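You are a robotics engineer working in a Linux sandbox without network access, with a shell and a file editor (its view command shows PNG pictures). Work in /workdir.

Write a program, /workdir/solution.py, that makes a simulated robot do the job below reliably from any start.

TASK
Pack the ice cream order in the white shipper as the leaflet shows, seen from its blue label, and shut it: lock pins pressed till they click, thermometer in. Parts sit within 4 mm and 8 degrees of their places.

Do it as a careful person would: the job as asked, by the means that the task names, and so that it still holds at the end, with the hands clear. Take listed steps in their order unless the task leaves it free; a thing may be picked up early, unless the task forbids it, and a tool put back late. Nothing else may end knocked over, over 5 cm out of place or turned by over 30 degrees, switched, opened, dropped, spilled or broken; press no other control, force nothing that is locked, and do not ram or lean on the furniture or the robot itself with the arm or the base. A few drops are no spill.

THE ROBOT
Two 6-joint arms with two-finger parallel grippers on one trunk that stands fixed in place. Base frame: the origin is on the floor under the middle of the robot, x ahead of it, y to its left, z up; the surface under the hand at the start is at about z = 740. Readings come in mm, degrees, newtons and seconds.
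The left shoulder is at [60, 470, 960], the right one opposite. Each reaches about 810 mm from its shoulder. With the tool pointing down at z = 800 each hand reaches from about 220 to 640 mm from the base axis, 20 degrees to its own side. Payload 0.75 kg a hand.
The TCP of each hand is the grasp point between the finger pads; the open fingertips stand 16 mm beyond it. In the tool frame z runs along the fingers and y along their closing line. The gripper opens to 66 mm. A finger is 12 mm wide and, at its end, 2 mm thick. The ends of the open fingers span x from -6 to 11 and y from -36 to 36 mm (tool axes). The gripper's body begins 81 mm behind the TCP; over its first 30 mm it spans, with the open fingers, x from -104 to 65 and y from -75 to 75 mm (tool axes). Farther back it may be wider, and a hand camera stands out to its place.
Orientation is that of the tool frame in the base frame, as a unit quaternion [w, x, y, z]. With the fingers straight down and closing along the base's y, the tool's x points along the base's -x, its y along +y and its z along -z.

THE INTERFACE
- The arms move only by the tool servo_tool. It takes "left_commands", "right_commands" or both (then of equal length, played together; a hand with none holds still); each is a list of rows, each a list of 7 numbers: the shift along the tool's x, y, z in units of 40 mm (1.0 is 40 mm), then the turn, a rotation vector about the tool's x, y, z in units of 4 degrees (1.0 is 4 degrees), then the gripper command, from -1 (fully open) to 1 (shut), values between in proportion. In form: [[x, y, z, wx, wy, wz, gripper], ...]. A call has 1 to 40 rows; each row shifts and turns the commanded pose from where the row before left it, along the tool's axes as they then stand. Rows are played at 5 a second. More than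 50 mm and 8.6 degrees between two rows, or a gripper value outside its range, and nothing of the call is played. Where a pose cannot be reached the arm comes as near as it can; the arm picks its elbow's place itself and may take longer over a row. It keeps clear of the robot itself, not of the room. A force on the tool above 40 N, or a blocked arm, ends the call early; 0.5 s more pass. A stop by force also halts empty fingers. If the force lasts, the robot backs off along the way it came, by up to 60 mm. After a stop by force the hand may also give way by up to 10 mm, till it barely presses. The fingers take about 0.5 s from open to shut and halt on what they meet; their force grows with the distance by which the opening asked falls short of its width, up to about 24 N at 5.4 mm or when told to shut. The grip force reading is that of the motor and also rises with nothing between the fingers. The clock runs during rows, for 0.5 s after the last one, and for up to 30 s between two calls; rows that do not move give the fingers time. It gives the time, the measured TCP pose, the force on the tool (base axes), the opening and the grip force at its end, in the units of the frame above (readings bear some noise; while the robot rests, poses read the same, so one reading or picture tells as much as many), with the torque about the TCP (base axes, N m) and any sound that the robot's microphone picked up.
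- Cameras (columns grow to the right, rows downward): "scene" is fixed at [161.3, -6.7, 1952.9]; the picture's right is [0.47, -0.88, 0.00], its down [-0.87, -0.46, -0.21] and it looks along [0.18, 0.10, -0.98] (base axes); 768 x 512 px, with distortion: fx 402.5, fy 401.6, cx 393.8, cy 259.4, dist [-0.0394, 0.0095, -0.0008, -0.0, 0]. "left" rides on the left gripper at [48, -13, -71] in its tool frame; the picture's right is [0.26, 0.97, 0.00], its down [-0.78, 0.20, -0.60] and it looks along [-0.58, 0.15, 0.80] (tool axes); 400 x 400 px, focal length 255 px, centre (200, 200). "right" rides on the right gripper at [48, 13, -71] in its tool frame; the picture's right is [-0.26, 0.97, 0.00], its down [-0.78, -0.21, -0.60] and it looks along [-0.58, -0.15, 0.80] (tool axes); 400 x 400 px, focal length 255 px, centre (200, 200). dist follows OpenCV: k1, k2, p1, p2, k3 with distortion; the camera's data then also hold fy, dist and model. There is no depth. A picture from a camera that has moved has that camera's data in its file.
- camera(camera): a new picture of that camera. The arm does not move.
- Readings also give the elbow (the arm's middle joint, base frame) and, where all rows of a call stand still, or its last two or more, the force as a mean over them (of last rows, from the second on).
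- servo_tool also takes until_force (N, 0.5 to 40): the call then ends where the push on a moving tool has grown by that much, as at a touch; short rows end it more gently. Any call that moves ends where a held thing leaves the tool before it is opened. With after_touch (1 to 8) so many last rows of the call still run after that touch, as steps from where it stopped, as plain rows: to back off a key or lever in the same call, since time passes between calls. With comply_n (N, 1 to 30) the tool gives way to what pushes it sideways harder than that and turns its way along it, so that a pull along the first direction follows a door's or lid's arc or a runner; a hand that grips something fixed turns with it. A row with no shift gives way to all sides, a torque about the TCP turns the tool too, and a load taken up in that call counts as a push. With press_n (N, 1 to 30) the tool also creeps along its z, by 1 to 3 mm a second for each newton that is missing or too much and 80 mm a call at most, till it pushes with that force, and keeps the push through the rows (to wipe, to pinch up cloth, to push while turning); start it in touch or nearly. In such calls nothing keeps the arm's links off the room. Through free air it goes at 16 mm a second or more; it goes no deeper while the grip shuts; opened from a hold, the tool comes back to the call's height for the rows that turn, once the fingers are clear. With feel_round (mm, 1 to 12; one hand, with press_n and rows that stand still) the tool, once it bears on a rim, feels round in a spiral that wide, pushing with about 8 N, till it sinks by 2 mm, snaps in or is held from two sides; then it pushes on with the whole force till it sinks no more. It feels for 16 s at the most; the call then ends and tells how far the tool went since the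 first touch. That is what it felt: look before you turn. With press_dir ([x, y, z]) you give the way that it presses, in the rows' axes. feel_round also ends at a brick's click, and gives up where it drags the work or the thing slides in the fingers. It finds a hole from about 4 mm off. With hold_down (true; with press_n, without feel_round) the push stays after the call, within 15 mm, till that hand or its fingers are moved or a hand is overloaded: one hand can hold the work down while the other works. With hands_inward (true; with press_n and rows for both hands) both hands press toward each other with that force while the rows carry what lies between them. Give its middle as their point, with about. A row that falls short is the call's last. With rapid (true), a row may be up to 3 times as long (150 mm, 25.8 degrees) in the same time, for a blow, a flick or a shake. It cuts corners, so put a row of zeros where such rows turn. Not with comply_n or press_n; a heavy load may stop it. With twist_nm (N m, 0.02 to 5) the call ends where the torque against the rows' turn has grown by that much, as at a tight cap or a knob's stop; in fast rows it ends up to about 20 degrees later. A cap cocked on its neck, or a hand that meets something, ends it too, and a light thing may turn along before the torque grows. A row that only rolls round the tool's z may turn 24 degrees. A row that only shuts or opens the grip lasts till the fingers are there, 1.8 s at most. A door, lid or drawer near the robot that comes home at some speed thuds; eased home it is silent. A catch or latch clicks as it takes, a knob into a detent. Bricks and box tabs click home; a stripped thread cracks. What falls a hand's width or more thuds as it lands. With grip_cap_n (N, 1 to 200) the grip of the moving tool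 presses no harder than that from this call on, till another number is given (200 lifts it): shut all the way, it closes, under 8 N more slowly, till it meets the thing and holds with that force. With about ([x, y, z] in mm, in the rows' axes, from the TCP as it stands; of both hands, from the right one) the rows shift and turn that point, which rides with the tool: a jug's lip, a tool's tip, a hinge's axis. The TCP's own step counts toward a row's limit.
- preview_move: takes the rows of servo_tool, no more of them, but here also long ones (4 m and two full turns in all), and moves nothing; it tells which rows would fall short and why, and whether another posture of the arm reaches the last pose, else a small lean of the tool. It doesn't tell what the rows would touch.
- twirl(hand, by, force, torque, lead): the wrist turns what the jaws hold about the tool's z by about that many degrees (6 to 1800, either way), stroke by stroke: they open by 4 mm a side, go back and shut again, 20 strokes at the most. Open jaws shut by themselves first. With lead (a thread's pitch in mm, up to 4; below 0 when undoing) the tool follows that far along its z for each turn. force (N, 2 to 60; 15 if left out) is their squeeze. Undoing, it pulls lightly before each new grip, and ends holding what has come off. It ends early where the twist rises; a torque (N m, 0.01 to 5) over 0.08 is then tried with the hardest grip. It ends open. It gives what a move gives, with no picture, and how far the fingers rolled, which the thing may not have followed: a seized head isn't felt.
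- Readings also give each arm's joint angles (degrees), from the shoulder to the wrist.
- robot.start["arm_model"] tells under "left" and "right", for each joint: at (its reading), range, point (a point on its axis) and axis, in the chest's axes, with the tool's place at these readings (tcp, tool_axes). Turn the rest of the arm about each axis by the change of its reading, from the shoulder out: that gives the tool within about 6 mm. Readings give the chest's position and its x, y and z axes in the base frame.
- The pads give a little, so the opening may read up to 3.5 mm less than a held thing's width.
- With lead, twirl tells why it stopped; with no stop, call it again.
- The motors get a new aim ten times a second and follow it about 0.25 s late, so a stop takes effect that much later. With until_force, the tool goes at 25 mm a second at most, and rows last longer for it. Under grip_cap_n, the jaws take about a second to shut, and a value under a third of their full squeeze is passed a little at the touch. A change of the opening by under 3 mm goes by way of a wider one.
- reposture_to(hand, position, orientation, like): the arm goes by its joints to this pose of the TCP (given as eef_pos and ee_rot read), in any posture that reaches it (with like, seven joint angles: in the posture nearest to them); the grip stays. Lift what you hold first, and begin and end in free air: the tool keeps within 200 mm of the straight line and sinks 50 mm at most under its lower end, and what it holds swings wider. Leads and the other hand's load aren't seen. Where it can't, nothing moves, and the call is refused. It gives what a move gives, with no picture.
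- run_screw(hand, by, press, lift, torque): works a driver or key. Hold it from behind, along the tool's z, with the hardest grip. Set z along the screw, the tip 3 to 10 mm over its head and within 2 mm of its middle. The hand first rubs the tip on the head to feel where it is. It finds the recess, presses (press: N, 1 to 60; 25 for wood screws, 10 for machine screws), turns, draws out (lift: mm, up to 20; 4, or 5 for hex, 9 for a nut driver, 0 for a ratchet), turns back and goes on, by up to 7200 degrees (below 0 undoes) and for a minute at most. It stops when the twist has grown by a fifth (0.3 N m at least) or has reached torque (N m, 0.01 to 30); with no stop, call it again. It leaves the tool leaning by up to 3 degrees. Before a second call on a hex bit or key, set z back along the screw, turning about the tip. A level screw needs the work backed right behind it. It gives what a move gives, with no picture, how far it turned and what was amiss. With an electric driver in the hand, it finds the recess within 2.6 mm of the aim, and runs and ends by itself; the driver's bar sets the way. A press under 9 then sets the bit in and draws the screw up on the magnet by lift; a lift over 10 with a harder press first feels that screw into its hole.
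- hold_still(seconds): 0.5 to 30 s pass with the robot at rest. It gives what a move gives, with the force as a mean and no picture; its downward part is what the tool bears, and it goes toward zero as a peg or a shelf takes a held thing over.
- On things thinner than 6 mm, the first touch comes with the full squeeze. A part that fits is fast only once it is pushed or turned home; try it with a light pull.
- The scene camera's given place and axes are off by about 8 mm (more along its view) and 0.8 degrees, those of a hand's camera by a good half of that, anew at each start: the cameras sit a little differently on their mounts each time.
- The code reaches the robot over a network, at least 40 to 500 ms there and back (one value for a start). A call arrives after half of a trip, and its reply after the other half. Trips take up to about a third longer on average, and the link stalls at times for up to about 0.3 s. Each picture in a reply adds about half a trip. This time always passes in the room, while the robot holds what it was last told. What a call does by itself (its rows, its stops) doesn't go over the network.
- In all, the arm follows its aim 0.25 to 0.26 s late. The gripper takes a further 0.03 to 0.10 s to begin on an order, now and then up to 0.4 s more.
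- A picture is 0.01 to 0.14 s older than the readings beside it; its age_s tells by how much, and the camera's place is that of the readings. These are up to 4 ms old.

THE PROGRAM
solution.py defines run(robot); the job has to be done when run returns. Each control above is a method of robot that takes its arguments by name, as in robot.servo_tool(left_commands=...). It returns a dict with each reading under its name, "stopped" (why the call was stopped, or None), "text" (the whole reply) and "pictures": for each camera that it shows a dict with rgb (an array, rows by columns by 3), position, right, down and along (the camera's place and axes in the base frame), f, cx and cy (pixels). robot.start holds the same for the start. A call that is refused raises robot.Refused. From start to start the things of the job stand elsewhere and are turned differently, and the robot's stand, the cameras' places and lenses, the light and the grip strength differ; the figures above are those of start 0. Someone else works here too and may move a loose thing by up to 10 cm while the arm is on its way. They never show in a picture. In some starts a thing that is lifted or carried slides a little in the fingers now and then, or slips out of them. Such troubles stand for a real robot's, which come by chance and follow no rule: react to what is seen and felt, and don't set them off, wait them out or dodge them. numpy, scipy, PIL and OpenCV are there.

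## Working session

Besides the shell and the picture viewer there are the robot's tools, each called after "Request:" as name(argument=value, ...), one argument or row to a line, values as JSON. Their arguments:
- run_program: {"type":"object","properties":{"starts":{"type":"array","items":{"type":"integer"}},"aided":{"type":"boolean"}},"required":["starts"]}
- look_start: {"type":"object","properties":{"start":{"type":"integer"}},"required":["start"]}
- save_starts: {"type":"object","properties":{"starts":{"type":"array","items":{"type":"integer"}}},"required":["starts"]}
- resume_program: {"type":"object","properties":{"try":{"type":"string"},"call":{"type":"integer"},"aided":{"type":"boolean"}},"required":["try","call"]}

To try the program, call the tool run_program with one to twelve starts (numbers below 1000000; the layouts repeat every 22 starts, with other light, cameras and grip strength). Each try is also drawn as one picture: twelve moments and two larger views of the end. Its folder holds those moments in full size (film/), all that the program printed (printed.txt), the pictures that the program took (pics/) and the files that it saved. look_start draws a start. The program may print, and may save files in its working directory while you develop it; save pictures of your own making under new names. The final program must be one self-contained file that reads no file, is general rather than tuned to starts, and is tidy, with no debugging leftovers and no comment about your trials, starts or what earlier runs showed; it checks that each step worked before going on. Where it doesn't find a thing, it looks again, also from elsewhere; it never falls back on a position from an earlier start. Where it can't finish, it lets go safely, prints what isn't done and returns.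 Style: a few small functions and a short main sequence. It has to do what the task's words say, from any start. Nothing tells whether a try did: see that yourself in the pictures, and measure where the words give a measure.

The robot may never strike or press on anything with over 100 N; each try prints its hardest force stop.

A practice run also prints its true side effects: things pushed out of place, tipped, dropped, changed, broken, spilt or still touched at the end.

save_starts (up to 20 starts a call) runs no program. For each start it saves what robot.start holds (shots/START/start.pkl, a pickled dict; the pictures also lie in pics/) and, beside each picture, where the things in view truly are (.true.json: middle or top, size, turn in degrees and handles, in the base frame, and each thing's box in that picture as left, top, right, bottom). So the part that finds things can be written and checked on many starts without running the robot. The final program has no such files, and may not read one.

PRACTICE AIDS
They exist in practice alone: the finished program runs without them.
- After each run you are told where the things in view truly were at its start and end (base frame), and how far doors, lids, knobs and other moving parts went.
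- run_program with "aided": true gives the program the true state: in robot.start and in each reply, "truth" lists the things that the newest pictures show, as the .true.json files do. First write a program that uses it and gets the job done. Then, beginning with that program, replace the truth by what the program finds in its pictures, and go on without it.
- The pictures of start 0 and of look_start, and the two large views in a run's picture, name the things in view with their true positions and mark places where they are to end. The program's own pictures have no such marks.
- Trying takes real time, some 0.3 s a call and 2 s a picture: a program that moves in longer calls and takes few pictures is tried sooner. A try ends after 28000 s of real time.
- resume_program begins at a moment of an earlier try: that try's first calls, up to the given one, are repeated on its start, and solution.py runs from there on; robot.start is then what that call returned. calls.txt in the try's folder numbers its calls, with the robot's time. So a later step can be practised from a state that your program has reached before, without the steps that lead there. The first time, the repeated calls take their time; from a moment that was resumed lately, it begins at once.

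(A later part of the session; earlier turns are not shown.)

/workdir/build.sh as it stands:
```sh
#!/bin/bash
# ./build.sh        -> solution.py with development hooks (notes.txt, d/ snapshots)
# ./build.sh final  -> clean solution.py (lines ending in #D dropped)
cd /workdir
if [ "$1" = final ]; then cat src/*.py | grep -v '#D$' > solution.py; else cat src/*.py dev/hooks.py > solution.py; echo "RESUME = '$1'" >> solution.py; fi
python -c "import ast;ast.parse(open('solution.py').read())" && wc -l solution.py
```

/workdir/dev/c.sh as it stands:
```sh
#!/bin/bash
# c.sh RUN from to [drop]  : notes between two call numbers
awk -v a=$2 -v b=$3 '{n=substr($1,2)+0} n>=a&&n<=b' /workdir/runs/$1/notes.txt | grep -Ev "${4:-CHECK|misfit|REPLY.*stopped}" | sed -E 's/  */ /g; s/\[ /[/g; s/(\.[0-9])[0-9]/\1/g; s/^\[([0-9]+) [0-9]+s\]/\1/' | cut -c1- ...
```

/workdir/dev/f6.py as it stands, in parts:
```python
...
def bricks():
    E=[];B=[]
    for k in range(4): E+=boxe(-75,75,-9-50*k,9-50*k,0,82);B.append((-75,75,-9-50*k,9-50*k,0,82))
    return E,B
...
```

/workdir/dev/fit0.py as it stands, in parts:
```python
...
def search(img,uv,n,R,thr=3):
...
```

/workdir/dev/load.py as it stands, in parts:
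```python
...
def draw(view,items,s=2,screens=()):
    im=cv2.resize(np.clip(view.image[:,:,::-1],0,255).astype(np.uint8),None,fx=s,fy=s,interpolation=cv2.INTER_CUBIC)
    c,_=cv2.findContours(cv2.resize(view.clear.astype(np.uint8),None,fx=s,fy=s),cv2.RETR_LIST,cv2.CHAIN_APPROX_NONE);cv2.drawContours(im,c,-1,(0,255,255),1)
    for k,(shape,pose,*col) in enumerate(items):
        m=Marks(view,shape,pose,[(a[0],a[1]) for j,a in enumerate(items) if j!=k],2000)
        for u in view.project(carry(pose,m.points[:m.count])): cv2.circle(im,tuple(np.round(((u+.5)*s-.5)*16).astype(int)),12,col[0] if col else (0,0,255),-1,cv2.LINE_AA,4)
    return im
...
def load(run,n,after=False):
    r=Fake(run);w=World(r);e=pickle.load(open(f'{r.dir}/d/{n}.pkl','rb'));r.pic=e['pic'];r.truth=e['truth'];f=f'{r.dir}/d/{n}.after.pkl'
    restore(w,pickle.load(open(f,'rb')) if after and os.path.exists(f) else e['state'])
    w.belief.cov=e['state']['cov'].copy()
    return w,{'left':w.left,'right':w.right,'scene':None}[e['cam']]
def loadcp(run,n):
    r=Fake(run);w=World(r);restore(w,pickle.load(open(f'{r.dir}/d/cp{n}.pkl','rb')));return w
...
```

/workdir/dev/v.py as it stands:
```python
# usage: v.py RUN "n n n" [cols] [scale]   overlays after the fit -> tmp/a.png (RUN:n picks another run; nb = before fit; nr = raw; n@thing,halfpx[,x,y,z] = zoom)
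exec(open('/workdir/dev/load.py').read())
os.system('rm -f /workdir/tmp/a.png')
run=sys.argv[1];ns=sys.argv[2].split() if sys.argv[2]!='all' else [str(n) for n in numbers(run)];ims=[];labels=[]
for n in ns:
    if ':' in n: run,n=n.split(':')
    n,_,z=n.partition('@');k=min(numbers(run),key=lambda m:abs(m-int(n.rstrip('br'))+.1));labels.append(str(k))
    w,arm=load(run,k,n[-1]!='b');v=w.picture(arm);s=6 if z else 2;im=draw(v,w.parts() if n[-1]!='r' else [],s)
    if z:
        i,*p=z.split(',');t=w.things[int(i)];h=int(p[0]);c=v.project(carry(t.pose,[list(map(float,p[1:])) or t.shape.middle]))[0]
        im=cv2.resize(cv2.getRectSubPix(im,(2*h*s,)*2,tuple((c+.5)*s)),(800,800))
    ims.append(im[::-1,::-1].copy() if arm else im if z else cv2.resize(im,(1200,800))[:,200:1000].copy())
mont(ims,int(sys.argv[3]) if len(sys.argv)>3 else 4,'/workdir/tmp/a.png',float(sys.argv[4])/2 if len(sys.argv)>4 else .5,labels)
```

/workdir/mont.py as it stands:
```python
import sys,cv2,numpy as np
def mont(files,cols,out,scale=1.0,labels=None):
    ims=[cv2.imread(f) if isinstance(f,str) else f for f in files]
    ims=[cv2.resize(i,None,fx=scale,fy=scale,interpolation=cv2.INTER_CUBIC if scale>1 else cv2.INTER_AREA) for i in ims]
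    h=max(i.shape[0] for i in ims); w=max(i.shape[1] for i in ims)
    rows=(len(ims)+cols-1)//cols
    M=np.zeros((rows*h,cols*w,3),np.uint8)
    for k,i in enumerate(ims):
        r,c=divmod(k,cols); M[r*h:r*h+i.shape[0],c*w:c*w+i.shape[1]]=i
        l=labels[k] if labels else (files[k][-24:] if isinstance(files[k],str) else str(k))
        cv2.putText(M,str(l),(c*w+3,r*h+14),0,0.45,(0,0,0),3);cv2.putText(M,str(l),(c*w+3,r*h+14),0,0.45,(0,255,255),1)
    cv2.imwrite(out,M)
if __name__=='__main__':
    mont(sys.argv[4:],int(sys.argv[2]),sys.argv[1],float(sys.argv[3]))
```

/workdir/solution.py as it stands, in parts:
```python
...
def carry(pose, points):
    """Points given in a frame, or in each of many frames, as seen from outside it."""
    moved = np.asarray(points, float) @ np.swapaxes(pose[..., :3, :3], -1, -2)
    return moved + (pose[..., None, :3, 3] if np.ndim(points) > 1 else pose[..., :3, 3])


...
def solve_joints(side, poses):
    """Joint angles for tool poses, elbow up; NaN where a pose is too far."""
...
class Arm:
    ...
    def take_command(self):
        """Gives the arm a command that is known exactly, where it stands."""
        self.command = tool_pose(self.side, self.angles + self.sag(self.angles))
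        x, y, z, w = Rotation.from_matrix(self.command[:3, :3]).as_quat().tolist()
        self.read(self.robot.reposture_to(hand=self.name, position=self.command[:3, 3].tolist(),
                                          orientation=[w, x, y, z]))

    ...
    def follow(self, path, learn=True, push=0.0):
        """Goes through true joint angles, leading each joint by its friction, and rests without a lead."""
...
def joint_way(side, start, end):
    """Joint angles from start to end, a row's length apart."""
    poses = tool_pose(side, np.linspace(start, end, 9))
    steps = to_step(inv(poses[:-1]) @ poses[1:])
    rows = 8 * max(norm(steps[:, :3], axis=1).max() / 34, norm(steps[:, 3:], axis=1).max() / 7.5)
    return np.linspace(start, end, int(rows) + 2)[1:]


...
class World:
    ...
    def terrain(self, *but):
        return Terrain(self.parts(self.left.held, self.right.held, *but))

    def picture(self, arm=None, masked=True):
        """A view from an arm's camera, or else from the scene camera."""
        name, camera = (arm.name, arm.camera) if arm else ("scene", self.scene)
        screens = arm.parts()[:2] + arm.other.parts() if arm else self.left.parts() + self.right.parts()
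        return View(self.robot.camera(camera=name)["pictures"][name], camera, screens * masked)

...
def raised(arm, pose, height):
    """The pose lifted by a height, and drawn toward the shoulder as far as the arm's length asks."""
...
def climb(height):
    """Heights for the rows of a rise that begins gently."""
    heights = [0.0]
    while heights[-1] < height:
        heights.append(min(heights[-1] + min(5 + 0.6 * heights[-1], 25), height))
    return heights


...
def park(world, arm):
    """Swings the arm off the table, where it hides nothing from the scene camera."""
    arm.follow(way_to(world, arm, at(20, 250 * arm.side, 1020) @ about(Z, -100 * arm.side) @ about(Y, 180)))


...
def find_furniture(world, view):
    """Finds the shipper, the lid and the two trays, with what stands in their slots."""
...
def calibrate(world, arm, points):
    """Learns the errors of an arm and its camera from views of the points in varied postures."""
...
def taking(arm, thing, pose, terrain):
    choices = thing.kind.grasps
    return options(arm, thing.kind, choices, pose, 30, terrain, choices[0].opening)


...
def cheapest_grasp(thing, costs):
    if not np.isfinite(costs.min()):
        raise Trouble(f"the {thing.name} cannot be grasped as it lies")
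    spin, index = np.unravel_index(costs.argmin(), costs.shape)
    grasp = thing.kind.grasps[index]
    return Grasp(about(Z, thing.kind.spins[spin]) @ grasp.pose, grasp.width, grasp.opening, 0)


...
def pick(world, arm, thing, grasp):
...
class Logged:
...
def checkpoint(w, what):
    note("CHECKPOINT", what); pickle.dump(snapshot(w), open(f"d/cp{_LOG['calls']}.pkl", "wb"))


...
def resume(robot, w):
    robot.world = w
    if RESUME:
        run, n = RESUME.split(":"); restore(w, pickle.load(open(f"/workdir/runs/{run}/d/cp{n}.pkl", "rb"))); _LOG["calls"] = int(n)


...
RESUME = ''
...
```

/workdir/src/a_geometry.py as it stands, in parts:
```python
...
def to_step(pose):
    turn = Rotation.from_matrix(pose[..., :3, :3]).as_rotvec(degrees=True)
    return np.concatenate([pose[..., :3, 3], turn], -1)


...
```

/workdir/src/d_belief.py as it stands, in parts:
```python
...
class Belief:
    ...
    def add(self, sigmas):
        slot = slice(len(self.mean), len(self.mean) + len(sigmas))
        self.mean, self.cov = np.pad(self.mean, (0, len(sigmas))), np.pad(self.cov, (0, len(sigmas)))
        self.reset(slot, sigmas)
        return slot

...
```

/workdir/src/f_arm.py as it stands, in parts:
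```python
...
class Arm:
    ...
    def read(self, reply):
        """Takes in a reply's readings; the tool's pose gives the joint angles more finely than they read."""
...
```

```bash
cd /workdir && cat > dev/e8.py <<'E'
def run(robot):
    robot = Logged(robot); world = World(robot); resume(robot, world)
    arm = world.right
    if not RESUME:
        for a in world.arms: a.take_command(); park(world, a)
        find_furniture(world, world.picture())
        calibrate(world, arm, carry(world.tray.pose, [(50, 100, 40), (50, 0, 40), (0, 200, 40), (-100, 80, 0)]))
        thing = world.bricks[0]
        grasp = cheapest_grasp(thing, taking(arm, thing, thing.pose, world.terrain(thing)))
        r = robot.hold_still(seconds=1); print('F', r['right_contact_force'])
        pick(world, arm, thing, grasp); checkpoint(world, 'held')
    def attempt(path, tag):
        try: arm.follow(path); print(tag, 'ok', arm.angles, robot.hold_still(seconds=.5)['right_contact_force'])
        except Trouble as t:
            print(tag, str(t)[30:110], arm.angles, robot.hold_still(seconds=.5)['right_contact_force']); arm.take_command()
    attempt(solve_joints(-1, np.array([raised(arm, arm.pose, h) for h in climb(130)])), 'up')
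    g = np.array([32, 15, 95, 42, 57, -85.])
    attempt(joint_way(-1, arm.joints, g), 'go')
    for elbow in (26, 30, 36, 45):
      for sub in (1, 2):
        q = np.array([48, 55 - (elbow - 26) / 2, elbow, -32, 72, 58.])
        attempt(joint_way(-1, arm.joints, q), 'out')
        p = joint_way(-1, arm.joints, g); p = np.linspace(arm.joints, g, len(p) * sub + 1)[1:]
        attempt(p, f'in {elbow} {sub} rows {len(p)}')
E
./build.sh >/dev/null; cat dev/e8.py >> solution.py
```

```text
(no output)
```

Request:
run_program(
  starts=[5],
  aided=true,
)

```text
start 5: the program ran to its end; ended at 191 s after 64 calls; force stops 1, the hardest at 40 N; side effects: fo ice is still touched; picture: runs/021_start5/film.png
truly, at the start (base frame, mm): insulated shipper middle [590.0, 214.0, 788.0], turned -92.0 degrees; shipper lid middle [509.0, 544.0, 768.0], turned 0.0 degrees; slim ice brick middle [599.0, -40.0, 789.0], turned 0.0 degrees; slim ice brick middle [599.0, -90.0, 789.0], turned 0.0 degrees; slim ice brick middle [599.0, -140.0, 789.0], turned 0.0 degrees; slim ice brick middle [599.0, -190.0, 789.0], turned 0.0 degrees; strawberry ice cream cup middle [391.0, -115.0, 774.0], turned -90.0 degrees; strawberry ice cream cup middle [469.0, -190.0, 774.0], turned -115.0 degrees; chocolate ice cream cup middle [381.0, -314.0, 766.0], turned 72.0 degrees; chocolate ice cream cup middle [571.0, -293.0, 766.0], turned 65.0 degrees; pistachio ice cream cup middle [391.0, -40.0, 774.0], turned -40.0 degrees; pistachio ice cream cup middle [469.0, -115.0, 774.0], turned -65.0 degrees; long card divider middle [406.0, 240.0, 768.0], turned -90.0 degrees; short card divider middle [364.0, 318.0, 768.0], turned -90.0 degrees; short card divider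 middle [364.0, 162.0, 768.0], turned -90.0 degrees; dial thermometer middle [306.0, 399.0, 769.0], turned -163.0 degrees
truly, at the end (base frame, mm): insulated shipper middle [590.0, 214.0, 788.0], turned -92.0 degrees; shipper lid middle [509.0, 544.0, 768.0], turned 0.0 degrees; slim ice brick middle [417.0, -123.0, 929.0], turned 97.0 degrees; slim ice brick middle [599.0, -94.0, 790.0], turned 0.0 degrees; slim ice brick middle [599.0, -140.0, 789.0], turned 0.0 degrees; slim ice brick middle [599.0, -190.0, 789.0], turned 0.0 degrees; strawberry ice cream cup middle [391.0, -115.0, 774.0], turned -90.0 degrees; chocolate ice cream cup middle [381.0, -314.0, 766.0], turned 72.0 degrees; chocolate ice cream cup middle [571.0, -293.0, 766.0], turned 65.0 degrees; pistachio ice cream cup middle [391.0, -40.0, 774.0], turned -40.0 degrees; pistachio ice cream cup middle [469.0, -115.0, 774.0], turned -65.0 degrees; long card divider middle [406.0, 240.0, 768.0], turned -90.0 degrees; short card divider middle [364.0, 318.0, 768.0], turned -90.0 degrees; short card divider middle [364.0, 162.0, 768.0], turned -90.0 degrees; dial thermometer middle [306.0, 399.0, 769.0], turned -163.0 degrees; lock pin middle [323.0, -40.0, 763.0], turned 176.0 degrees
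F [1.0, -0.6, -0.5]
up ok [ 46.68  56.08  27.06 -27.83  68.27  51.52] [4.1, 5.0, -2.2]
go ok [ 31.36  14.98  95.06  43.15  53.38 -84.07] [4.0, 1.5, -2.6]
out ok [ 47.39  54.68  26.09 -29.89  69.08  59.  ] [-5.4, -5.9, -3.5]
in 26 1 rows 19 topped in row 6 (right hand): the force on the tool passed its limit at 40 N (th [ 44.23  53.86  38.79 -15.79  66.64  32.09] [-3.9, -4.4, -2.8]
out ok [ 47.24  53.7   26.99 -29.8   68.59  59.3 ] [-7.4, -9.3, -4.0]
in 26 2 rows 38 ok [ 31.24  14.84  95.07  43.15  53.48 -83.7 ] [-0.6, -0.2, -2.1]
out ok [ 47.18  53.1   29.57 -29.63  68.94  58.89] [3.0, 4.5, -0.6]
in 30 1 rows 19 ok [ 31.11  14.73  95.39  43.49  53.38 -83.99] [2.0, 0.3, -1.8]
out ok [ 47.4   52.36  30.3  -29.79  68.61  59.42] [-3.6, -3.5, -3.3]
in 30 2 rows 38 ok [ 31.07  14.67  95.51  43.43  53.61 -83.77] [0.1, -0.2, -3.2]
out ok [ 47.34  49.85  36.08 -29.71  68.84  59.22] [0.8, 0.8, -0.7]
in 36 1 rows 19 ok [ 31.37  14.67  95.42  43.3   53.21 -83.59] [2.0, 2.1, -2.5]
out ok [ 47.23  49.14  37.78 -29.8   68.25  59.41] [-0.6, -0.7, -2.7]
in 36 2 rows 36 ok [ 31.24  14.81  95.17  43.42  53.68 -83.8 ] [2.2, 0.8, -0.8]
out ok [ 47.32  45.39  44.58 -29.42  69.07  58.9 ] [4.0, 4.7, 0.7]
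in 45 1 rows 18 ok [ 31.26  14.85  95.24  43.23  53.44 -83.58] [0.8, -0.5, -2.1]
out ok [ 47.25  45.8   44.89 -29.53  68.78  59.1 ] [2.9, 2.8, -1.5]
in 45 2 rows 36 ok [ 31.39  14.62  95.59  43.31  53.27 -83.78] [1.2, 0.4, -2.2]
```

```bash
cd /workdir
cat > dev/t.py <<'E'
exec(open('/workdir/dev/load.py').read())
import re
n=int(re.search(r'cp(\d+)',glob.glob('runs/021_start5/d/cp*')[0]).group(1))
w=loadcp('021_start5',n);a=w.right
print(a.held.middle, a.error, to_step(a.grasp.pose))
a.angles=np.array([ 31.39,14.62,95.59,43.31,53.27,-83.78]);print(a.held.middle,to_step(a.held.pose))
E
python dev/t.py; for s in 0 4 5 12; do echo; grep -E "plan|over" runs/017_start$s/notes.txt | sed -E 's/.*plan ([a-z]+ ?[a-z]*) (left|right).*/\1 \2/; s/.*in hand (\[[^]]*\]).*/\1/; s/  */ /g; s/(\.[0-9])[0-9]/\1/g' | tr '\n' ' ' | sed -E 's/\] ([a-z])/]\n\1/g' | grep -E "brick|lid" | cut -c1-120; done
```

```text
[586.52 -40.98 792.46] [ 0.74  0.28 -0.29 -1.94  3.4  -1.21] [ -3.57   0.    85.93   0.   140.     0.  ]
[ 406.11 -121.17  931.24] [ 408.01 -121.92  890.29   -3.03   -1.11   96.76]

ice brick right [-3.7 -0.2 5.3 1.6 -1.0 -0.2]
ice brick left [-3.0 -0.1 -1.1 -0.1 0.5 -0.2]
ice brick right ice brick right [-4.4 0.1 2.7 2.0 0.5 0.0]
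ice brick left [ 2.4 0.2 -1.9 0.3 -8.1 0.3]
ice brick left [ 0.2 -0.4 -3.0 -1.4 1.3 -0.1]
ice brick left [-2.6 -0.2 -0.2 -0.2 1.9 -0.3]
ice brick right [ 2.7 0.6 1.7 1.6 -0.9 0. ]
ice brick left ice brick left ice brick left 

ice brick right [ 1.0 -0.0 -0.8 0.5 -0.4 -0.2]
ice brick left [-1.5 -0.6 0.0 -0.5 -0.2 -0.0]
ice brick right [ 1.2 -0.3 0.2 -0.2 -0.2 0.2]
ice brick left [-0.3 -0.4 0.8 0.7 -0.1 -0.4 ]
ice brick right [ 2.1 -0.4 -4. -0.9 0.2 0.5]
ice brick left [-2.5 -0.8 1.0 -1.1 -0.3 0.3 ]
ice brick right [ 0.3 0.0 -4.5 2.1 -0.4 -0.5]
ice brick left [-0.8 -0.5 1.1 -0.1 -0.3 -0.1]
lid left [-1.1 -0.0 -0.3 -0.2 -0.0 0.1]

ice brick right [-5.2 -0.3 7.0 1.9 -3.6 -2.4]
ice brick right [ 2.8 0.7 3.1 1.2 0.5 -0.4]
ice brick left [-0.5 0.3 -1.3 0.8 -0.5 -0.1]
ice brick left ice brick left [-1.6 -0.4 -5.1 0.6 0.5 -0.5 ]
ice brick right [-1.1 -0.4 2.1 0.7 -1.4 -0.3]
ice brick left [-1.0 0.6 -0.1 1.4 -0.9 -0.4]
ice brick right [ 2.1 0.7 4.3 2.7 -0.0 -0.5]
ice brick left [-0.5 0.6 -0.1 1.9 -1.1 -0.4]
lid left [-0.4 0.0 4.9 -0.2 -0.1 -0.1]

ice brick left [-1.4 -0.6 -5.3 -2.0 -0.5 1.1]
ice brick left ice brick left [ 1.7 0.2 -1.7 1.2 0.1 -1.1]
ice brick right [-0.9 -0.7 2.2 -1.0 -1.1 0.0]
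ice brick left [ 1.0 0.7 -0.0 -0.2 -1.2 0.3]
ice brick right [-1.2 -0.6 3.8 0.7 -1.1 -0.7]
ice brick left [-1.1 0.2 1.6 -3.3 -0.0 0.2]
lid left [ 0.0 0.0 1.4 0.0 -0.1 -0.0]
```

```bash
cd /workdir && dev/c.sh 017_start4 915 1000 "CHECK|REPLY.*stopped|look" 60; dev/c.sh 017_start12 715 795 "CHECK|REPLY.*stopped|look" 30
```

```text
915 lower [-0.3 1.2 5.0 0.4 -0.2 -0. ]
916 lower [0.5 0.2 4.2 0.3 -0.1 0.0]
917 wiggled [-1.0 -0.0 1.6 -0.1 0.2 -0.1]
918 lower [-0.4 0.7 1.3 0.1 0.0 0.1]
924 misfit lid 0.8 0.2
924 VERDICT lid [0.1 0.9 0. ] tilt 0
924 misfit lock pin 325.7 2.0
924 plan lock pin left 0.5 direct
931 at grasp [1.0 0.2 0.5 -0.0 0.2 -0.2] [46.4 22.8 116.7 -4.4 48.0 -15.0]
933 gripped 18.2
943 over [-0.8 0.6 1.2 0.0 0.3 -0.0] in hand [-6.1 0.7 5.0 0.7 7.0 -0.0] [2. 30. 79. 3. 71. 98.]
944 lower [0.7 0.5 14.5 0.0 -0.2 -0.0]
945 lower [-0.0 0.6 5.1 0.0 -0.0 -0.0]
946 lower [0.0 0.4 2.1 0.2 0.1 -0.1]
947 pressed 6 [542.0 445.1 816.8 -0.3 0.4 172.3]
948 pressed 9 [541.8 444.8 813.8 -0.4 0.5 172.3]
949 REPLY servo_tool {'heard': 'snap'}
949 pressed 12 [541.4 445.5 806.1 0.2 0.4 172.3]
956 misfit lock pin 4.7 0.3
956 plan lock pin left 3.0 direct
961 at grasp [0.2 -0.1 0.4 0.1 0.0 0.1 ] [-0.6 32.3 83.3 11.1 64. -88.3]
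963 gripped 18.4
965 MISHAP the left arm stopped early: stopped in row 9 (left hand): the arm was blocked; the commanded pose is now the measured one
967 MISHAP the left arm stopped early: stopped in row 10 (left hand): the arm was blocked; the commanded pose is now the measured one
977 over [0.8 -0.8 -1.1 -0.2 -0.2 0.0] in hand [-1.5 0.1 -0.3 -0.9 6.9 0.0] [52. 30. 95. 5. 39. -10.]
978 lower [-0.3 2.5 24.6 0.4 -0.0 0.2]
979 lower [-1.6 4.2 24.3 1.1 0.3 -0.0]
980 wiggled [-0.3 -0.9 24.2 -0.1 0.0 -0.2]
981 lower [-1.9 3.9 23.3 1.2 0.4 -0.1]
982 wiggled [2.0 -5.1 16.6 -0.9 -0.4 -0.0]
983 lower [-1.5 -0.7 8.3 -0.2 -0.0 -0.2]
984 lower [-1.0 -2.2 0.6 -0.1 -0.0 -0.1]
991 MISHAP the lock pin has moved
995 candidate lock pin 0.5 [350.4 52.7 758. -53.3 78.0 53.3 ]
997 misfit lock pin 419.9 91.6
997 plan lock pin left inf direct
997 MISHAP the lock pin cannot be grasped as it lies
997 misfit lock pin 419.9 91.6
997 plan lock pin left inf direct
997 MISHAP the lock pin cannot be grasped as it lies
997 misfit lock pin 419.9 91.6
997 plan lock pin left inf direct
997 MISHAP the lock pin cannot be grasped as it lies
997 TROUBLE one step went wrong too often
999 END real 1767 cpu 148
724 over [-0.4 -0.3 1.8 -0.0 0.1 0.0] in hand [1.2 -0.0 1.2 -0.4 -1.4 0.0] [24. 55. 36. 16. 81. -60.]
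725 lower [0.5 0.5 18.6 0.0 0.0 0.1]
726 lower [2.7 0.7 11.8 0.2 -0.5 -0.1]
727 lower [2.6 1.3 6.7 0.4 -0.3 0.0]
728 lower [1.7 2.8 8.1 0.6 -0.1 0.0]
729 wiggled [0.1 -0.0 6.6 -0.1 -0.0 -0.0]
730 lower [0.8 2.2 6.0 0.4 -0.1 0.1]
731 wiggled [1.3 -1.7 1.7 -0.4 0.1 -0.2]
732 lower [2. 0.3 1.3 0.1 -0.1 -0.2]
733 pressed 6 [597.6 173.5 814.7 -0.2 0.0 -97.0]
734 pressed 9 [597.4 172.7 814.0 -0.3 -0.3 -97.1]
735 pressed 12 [597.1 172.4 813.4 -0.5 -0.4 -97.3]
736 pressed 15 [596.9 172.6 812.9 -0.7 -0.3 -97.4]
737 pressed 18 [596.9 172.3 810.8 -0.9 -0.5 -97.4]
738 pressed 22 [596.3 172.1 809.5 -1.2 -0.2 -97.1]
739 MISHAP the left arm stopped early: stopped in row 4 (left hand): the force on the tool passed its limit at 40 N (the readings are from after the stop); the commanded 
750 over [0.6 -0.2 1.7 -0.0 -0.2 0.2] in hand [-0.5 -0.0 -1.1 -0.5 -0.1 0.0] [43. 19. 115. -25. 33. 63.]
751 lower [2.1 -0.4 25.3 -0.1 -0.3 0.0]
752 lower [-0.7 -0.6 16.8 -0.1 -0.1 -0.2]
753 lower [-0.3 -0.1 8.9 -0.1 -0.1 -0.0]
754 lower [0.2 -0.3 0.9 -0.2 -0.1 -0.0]
761 misfit lock pin 223.8 2.6
761 plan lock pin left 1.7 direct
764 MISHAP the lock pin has moved
768 candidate lock pin 0.4 [340.8 216.5 758. -69.3 69.2 69.3]
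770 misfit lock pin 273.3 89.4
770 plan lock pin left 13.3 [356.9 172.6 750. 0. -0. -89.7]
778 at grasp [-1.6 2.9 -0.1 -0.7 -0.4 0.1] [14.2 28.3 132.8 85.2 44.2 -152.1]
780 gripped 33.7
780 MISHAP the lock pin is not in the hand
```

```bash
cd /workdir && dev/c.sh 017_start5 945 1092 "CHECK|REPLY.*stopped|look" 90 | cut -c1-130 | awk '!/lower/ || (c++%3==0)'
```

```text
945 lower [0.8 1. 1.4 0.1 -0.0 0.0]
951 misfit lid 1.1 0.0
951 VERDICT lid [0.9 -0.1 0. ] tilt 0
951 misfit lock pin 298.1 0.8
951 plan lock pin right 7.8 direct
959 at grasp [0.7 -0.2 -0.4 0.1 0.1 0.1] [43.2 60.7 56.4 41.2 91.7 -129.1]
961 gripped 18.4
971 over [0.4 -0.9 -1.2 -0.1 -0.3 0.1] in hand [-1.6 0.0 0.4 0.2 3.8 -0.1] [43. 60. 40. 18. 28. -22.]
973 wiggled [2.1 -0.1 10.5 -0.1 -0.8 -0.1]
975 wiggled [0.8 0.2 2.2 -0.2 -0.6 -0.4]
976 lower [-0.3 0.2 2.4 0.0 0.1 0.1]
977 pressed 6 [585.6 66.0 819.6 0.0 -0.3 -111.5]
978 pressed 9 [585.0 65.3 814.5 -0.4 -0.8 -111.6]
979 REPLY servo_tool {'heard': 'snap', 'stops so far': 2}
979 pressed 12 [585.2 65.5 810.4 -0.4 -0.7 -111.4]
986 misfit lock pin 1.2 1.0
986 VERDICT lock pin
986 misfit lock pin 709.6 2.1
986 plan lock pin right 4.6 [359.6 67.2 750. -0. -0. -90.5]
994 at grasp [1.2 1.8 0.7 -0.3 -0. 0.2] [22.0 31.6 100.3 -2. 38.2 -1.0]
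996 gripped 18.5
1008 over [1.3 -2.4 0.4 -0.5 -0.2 0. ] in hand [-0.6 0. -2.5 0.2 0.4 -0.0] [61. 57. 42. -1. 70. 1.]
1010 wiggled [0.6 -2.9 27.3 -0.6 0.1 0.1]
1012 wiggled [0.5 -2.8 27.0 -0.4 0.0 -0.1]
1013 lower [3.2 -1.2 26.6 0.0 -0.7 -0.0]
1014 wiggled [-0.1 -0.8 23.6 -0.5 0.1 -0.1]
1016 wiggled [-2.6 -5.3 16.3 -1.0 0.7 -0.1]
1027 over [0.9 -0.4 4.5 0.0 -0.3 -0.1] in hand [-0.6 0.0 -2.7 0.2 0.2 -0.0] [60. 52. 52. 0. 66. 0.]
1029 lower [-0.3 -0.4 18.8 -0.1 -0.0 0.0]
1032 lower [2.4 1.6 5.1 0.4 -0.4 -0.0]
1033 wiggled [-0.8 -0.8 4.2 -0.1 0.3 -0.0]
1035 wiggled [-1.2 -0.9 4.0 -0.2 0.2 0.1]
1037 wiggled [-0.8 -1.0 3.8 -0.3 0.2 0.0]
1038 lower [1.8 0.8 4.2 0.2 -0.3 -0.0]
1039 wiggled [-0.5 -1.1 3.9 -0.2 0.1 0.1]
1048 over [-0.5 -0.1 -0.4 -0.0 0.0 0.0] in hand [-0.9 0.0 -2.7 0.3 0.1 -0.0] [61. 55. 47. 0. 68. 1.]
1051 lower [-0.9 -1.3 4.3 -0.1 0.2 -0.3]
1053 wiggled [-0.1 -0.3 4.0 0.2 0.2 -0.4 ]
1055 wiggled [-1.1 -0.6 4.0 -0.1 0.3 -0.2]
1056 lower [2.9 1.5 4.0 0.2 -0.4 -0.2]
1057 wiggled [-0.4 -0.4 3.6 -0.1 0.1 -0.2]
1059 wiggled [-0.8 -0.7 3.7 -0.1 0.1 -0.1]
1069 over [0.1 -0.5 -0.5 -0.1 -0.0 -0.2] in hand [-3.1 0.0 -0.0 0.2 11.7 -0.0] [61. 47. 64. 0. 47. -0.]
1071 lower [2.9 2.2 23.2 0.7 -1.0 -0.1]
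1072 wiggled [-1.6 -0.8 22.7 -0.1 0.2 -0.2]
1074 wiggled [-2.5 0.4 18.4 -0.2 0.4 0.0]
1076 wiggled [-7.4 -4.0 0.1 -0.8 1.7 -0.3]
1077 lower [0.7 0.4 1.7 0.2 -0.1 -0.4]
1084 MISHAP the lock pin has moved
1088 candidate lock pin 0.5 [367.0 79.0 795. 13.1 179.5 -0. ]
1090 misfit lock pin 372.3 178.5
1090 plan lock pin left inf direct
1090 MISHAP the lock pin cannot be grasped as it lies
1090 misfit lock pin 372.3 178.5
1090 plan lock pin left inf direct
1090 MISHAP the lock pin cannot be grasped as it lies
1090 misfit lock pin 372.3 178.5
1090 plan lock pin left inf direct
1090 MISHAP the lock pin cannot be grasped as it lies
1090 misfit lock pin 372.3 178.5
1090 plan lock pin left inf direct
1090 MISHAP the lock pin cannot be grasped as it lies
1090 misfit lock pin 372.3 178.5
1090 plan lock pin left inf direct
1090 MISHAP the lock pin cannot be grasped as it lies
1090 TROUBLE one step went wrong too often
1092 END real 1863 cpu 162
```

```bash
cd /workdir; grep -E "look" runs/017_start4/notes.txt | awk '{n=substr($1,2)+0} n>=924&&n<=960' | sed -E 's/ (dira|brtr|icbr|th)[0-9]+:[0-9!]+//g' | cut -c1-100; python dev/v.py 017_start4 "928@18,70 937@18,40 938@18,80 940@18,40 941@18,80 955@18,40 956@18,60 960@18,80" 4 0.5
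```

```text
[924 1994s] look L li1:98
[927 2006s] look L sh0:100 lopi18:74 lopi17:92 li1:94
[929 2008s] look L lopi17:60 sh0:100
[937 2033s] look R li1:94
[938 2033s] look L li1:98 lopi17:59
[940 2036s] look R li1:96
[941 2036s] look L li1:99 lopi17:81
[955 2062s] look R li1:96
[956 2062s] look L li1:99 lopi17:95
[958 2071s] look L sh0:88 li1:89 lopi17:77
[960 2073s] look L sh0:88 li1:90 lopi17:67
```

View /workdir/tmp/a.png

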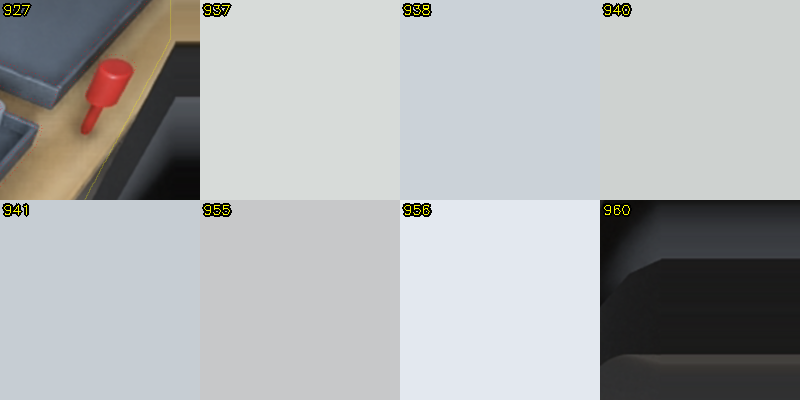

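```bash
cd /workdir && python dev/v.py 017_start4 "929@17,70 937 938@17,80 940@17,40 941@17,80 955@17,40 956@17,60 960@17,80" 4 1
```

```text
(no output)
```

View /workdir/tmp/a.png

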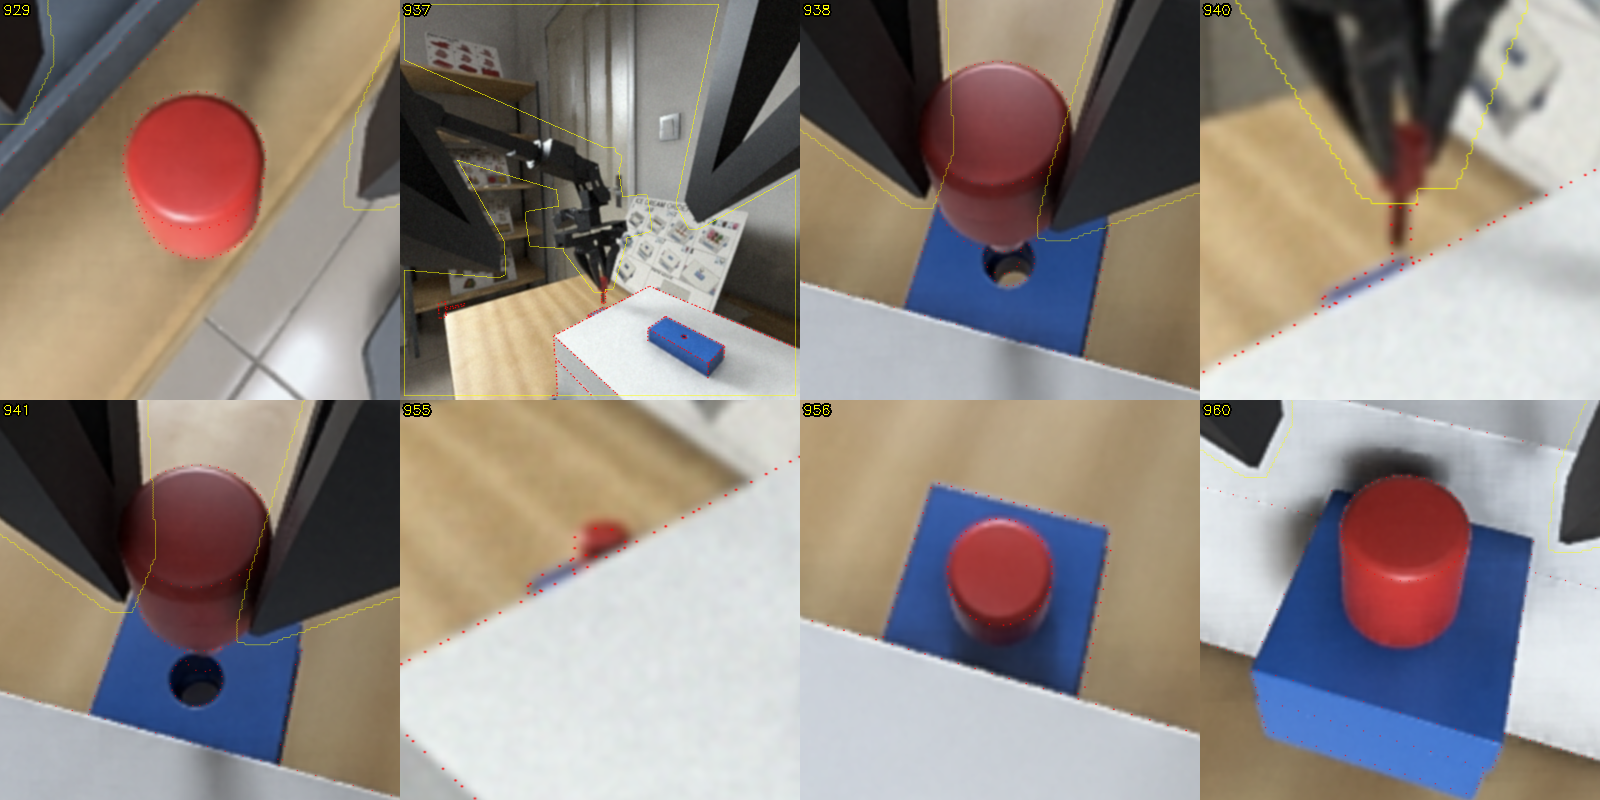

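```bash
cd /workdir && sed -i 's/col\[0\] if col else (0,0,255)/col[0] if col else (0,255,0) if shape is PIN.shape else (0,0,255)/' dev/load.py; grep -E "look" runs/017_start12/notes.txt | awk '{n=substr($1,2)+0} n>=715&&n<=770' | sed -E 's/ (brtr|icbr|th|li|sh)[0-9]+:[0-9!]+//g' | cut -c1-100 | tr '\n' ';'; python dev/v.py 017_start12 "721@17,40 722@17,80 747@17,40 748@17,80 760@17,40 761@17,80 763@17,90 017_start5:1006@18,90" 4 1
```

```text
[715 1426s] look R dira2:90 lopi18:53!10;[716 1426s] look R dira2:90 lopi18:53!12;[717 1426s] look L lopi18:40!75;[719 1429s] look R dira2:90;[720 1429s] look L lopi18:50!88;[742 1484s] look R dira2:86 lopi18:67;[743 1484s] look L dira2:84 lopi18:31!46;[745 1487s] look R dira2:82 lopi18:33!0;[746 1487s] look R dira2:83 lopi18:54!0;[747 1487s] look L dira2:85 lopi18:32!47;[759 1508s] look R dira2:85 lopi18:45!0;[760 1508s] look L dira2:95 lopi18:47!0;[761 1508s] look L dira2:95 lopi18:55;[763 1512s] look L dira2:82 lopi18:39!0;[764 1512s] look L dira2:82 lopi18:51!0;[766 1516s] look L dira2:90;[768 1522s] look L dira2:87 lopi17:91;[770 1527s] look L dira2:90 lopi18:67 lopi17:90;
```

View /workdir/tmp/a.png

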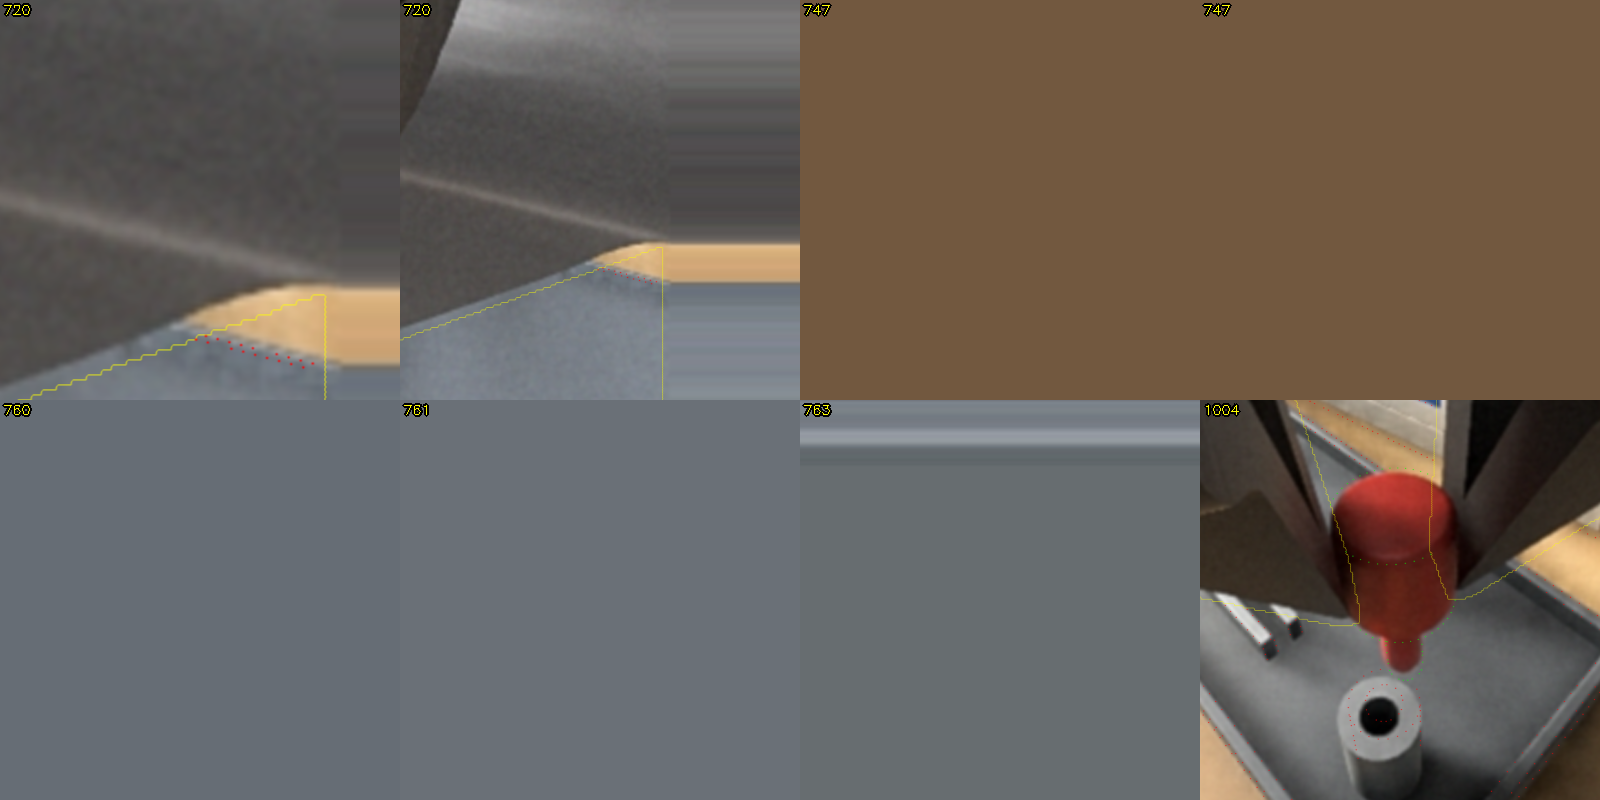

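```bash
cd /workdir && sed -i 's/astype(int)),12,col/astype(int)),12 if s<3 else 30,col/' dev/load.py; python dev/v.py 017_start12 "710@18,70 716@18,30 717@18,80 720@18,80 746@18,30 747@18,80 760@18,70 763@18,90" 4 1; dev/c.sh 017_start12 700 724 "CHECK|REPLY|lower" | cut -c1-110
```

```text
700 look R sh0:84 li1:79 dira2:90 brtr3:48!23 lopi18:100
701 look L brtr3:52!69 li1:94 lopi18:55
705 over [-0.4 0.1 -2.4 0.0 0.2 0.3] in hand [1.1 -0.0 1.2 -0.4 -1.4 0.0] [24. 55. 37. 16. 80. -59.]
707 wiggled [-1.3 -0.5 19.3 -0.6 0.5 -0.0]
709 wiggled [-0.2 -2.1 19.1 -0.6 0.3 -0.1]
711 wiggled [1.9 -2.6 15.6 -0.8 0.4 -0.2]
713 wiggled [8.6 -6.3 9.8 -1. 0.0 -1.0]
715 look R sh0:87 li1:83 dira2:90 brtr3:49!0 lopi18:53!10
716 look R sh0:87 li1:84 dira2:90 brtr3:48!0 lopi18:53!12
717 look L brtr3:50!93 li1:92 lopi18:40!75
719 look R sh0:87 li1:82 dira2:90 brtr3:46!0
720 look L brtr3:51!77 li1:89 lopi18:50!88
724 over [-0.4 -0.3 1.8 -0.0 0.1 0.0] in hand [1.2 -0.0 1.2 -0.4 -1.4 0.0] [24. 55. 36. 16. 81. -60.]
```

View /workdir/tmp/a.png

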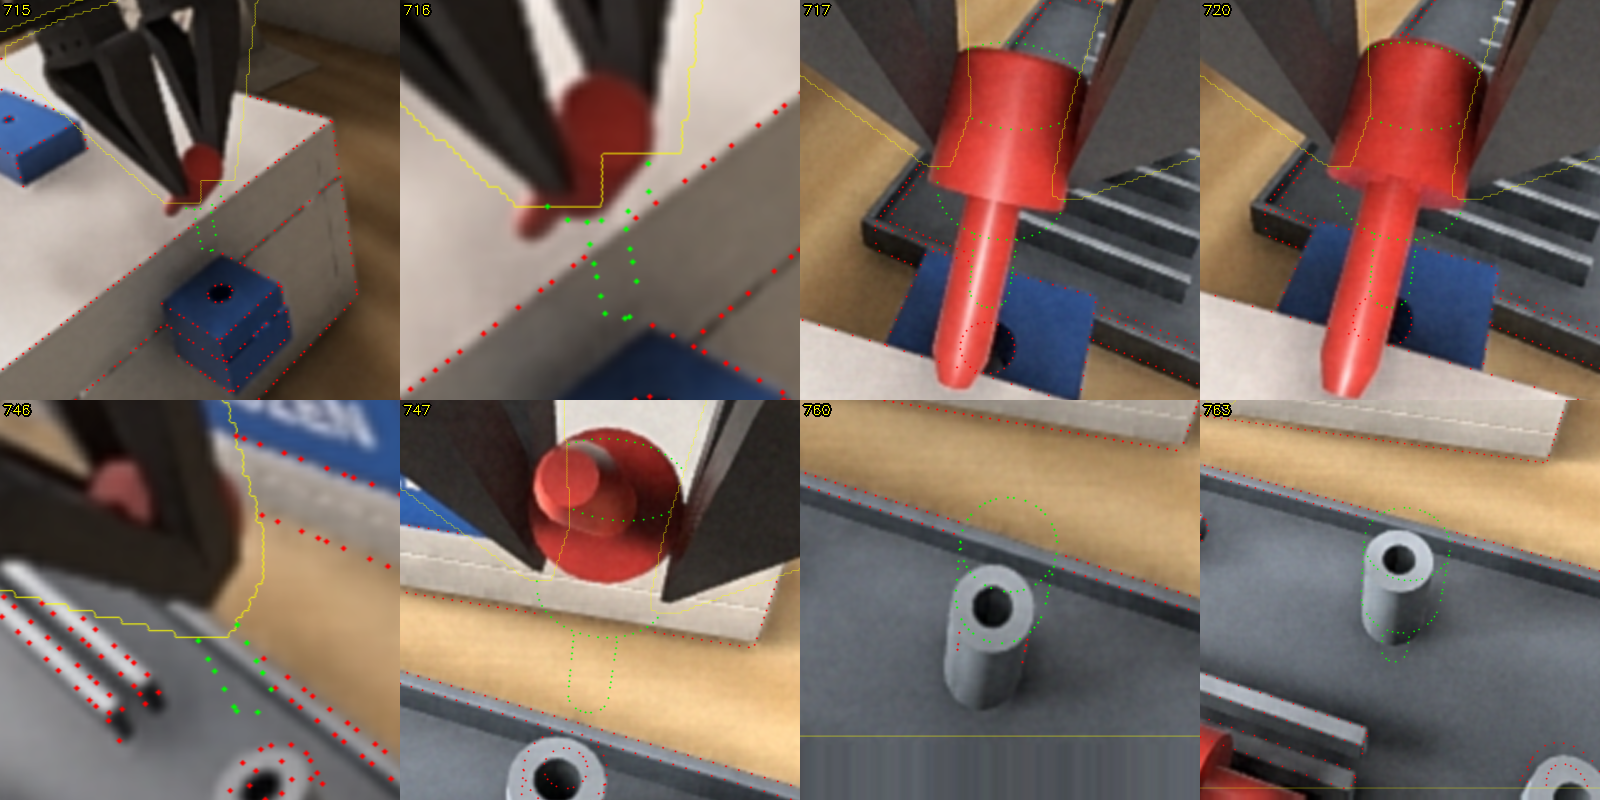

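```bash
cd /workdir && dev/c.sh 017_start12 680 712 "CHECK|REPLY" | sed -E 's/ (brtr|icbr|dira)[0-9]+:[0-9!]+//g'| cut -c1-120; python dev/v.py 017_start12 "685@18,70 687@18,80 696@18,30 697@18,80 700@18,30 701@18,80 017_start5:965@17,80 017_start5:968@17,30" 4 1; python - <<'E'
import json,glob
seen=set()
for f in glob.glob('/workdir/shots/*/pics/*.true.json')[:60]:
    d=json.load(open(f))
    for q in (d if isinstance(d,list) else d.get('things',[])):
        if q['name'] in('lock pin','dial thermometer'):
            k=(q['name'],str(q.get('size')),q['centre'][2])
            if k not in seen: seen.add(k);print(k)
E
```

```text
683 look R sh0:84 li1:89
684 look L li1:97 lopi17:100
684 misfit lid 1.3 0.1
684 VERDICT lid [-0.1 -0.9 0. ] tilt 0
684 misfit lock pin 305.8 2.4
684 plan lock pin left 2.2 direct
687 look L sh0:94 li1:94 lopi18:60
689 look L sh0:92 li1:93 lopi18:62
691 at grasp [0.1 -0.7 -1.1 0.2 0.1 -0.0] [59.6 20.3 124. -37.2 30.2 98.2]
693 gripped 18.5
697 look R sh0:89 li1:79 lopi18:89
698 look L li1:97 lopi18:46!90
700 look R sh0:84 li1:79 lopi18:100
701 look L li1:94 lopi18:55
705 over [-0.4 0.1 -2.4 0.0 0.2 0.3] in hand [1.1 -0.0 1.2 -0.4 -1.4 0.0] [24. 55. 37. 16. 80. -59.]
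706 lower [1.8 1.8 24.3 0.6 -0.1 -0.0]
707 wiggled [-1.3 -0.5 19.3 -0.6 0.5 -0.0]
708 lower [-0.2 2.1 21.1 0.6 0. 0.2]
709 wiggled [-0.2 -2.1 19.1 -0.6 0.3 -0.1]
710 lower [0.9 0.9 18.8 0.4 -0.2 0.1]
711 wiggled [1.9 -2.6 15.6 -0.8 0.4 -0.2]
712 lower [2.8 1.3 15.7 0.5 -0.3 0.0]
('dial thermometer', '[38.0, 38.0, 59.0]', 778.0)
('dial thermometer', '[38.0, 38.0, 59.0]', 769.0)
('dial thermometer', '[38.0, 38.0, 59.0]', 760.0)
('lock pin', '[20.0, 20.0, 47.0]', 763.0)
('dial thermometer', '[38.0, 38.0, 59.0]', 759.0)
('dial thermometer', '[38.0, 38.0, 59.0]', 768.0)
```

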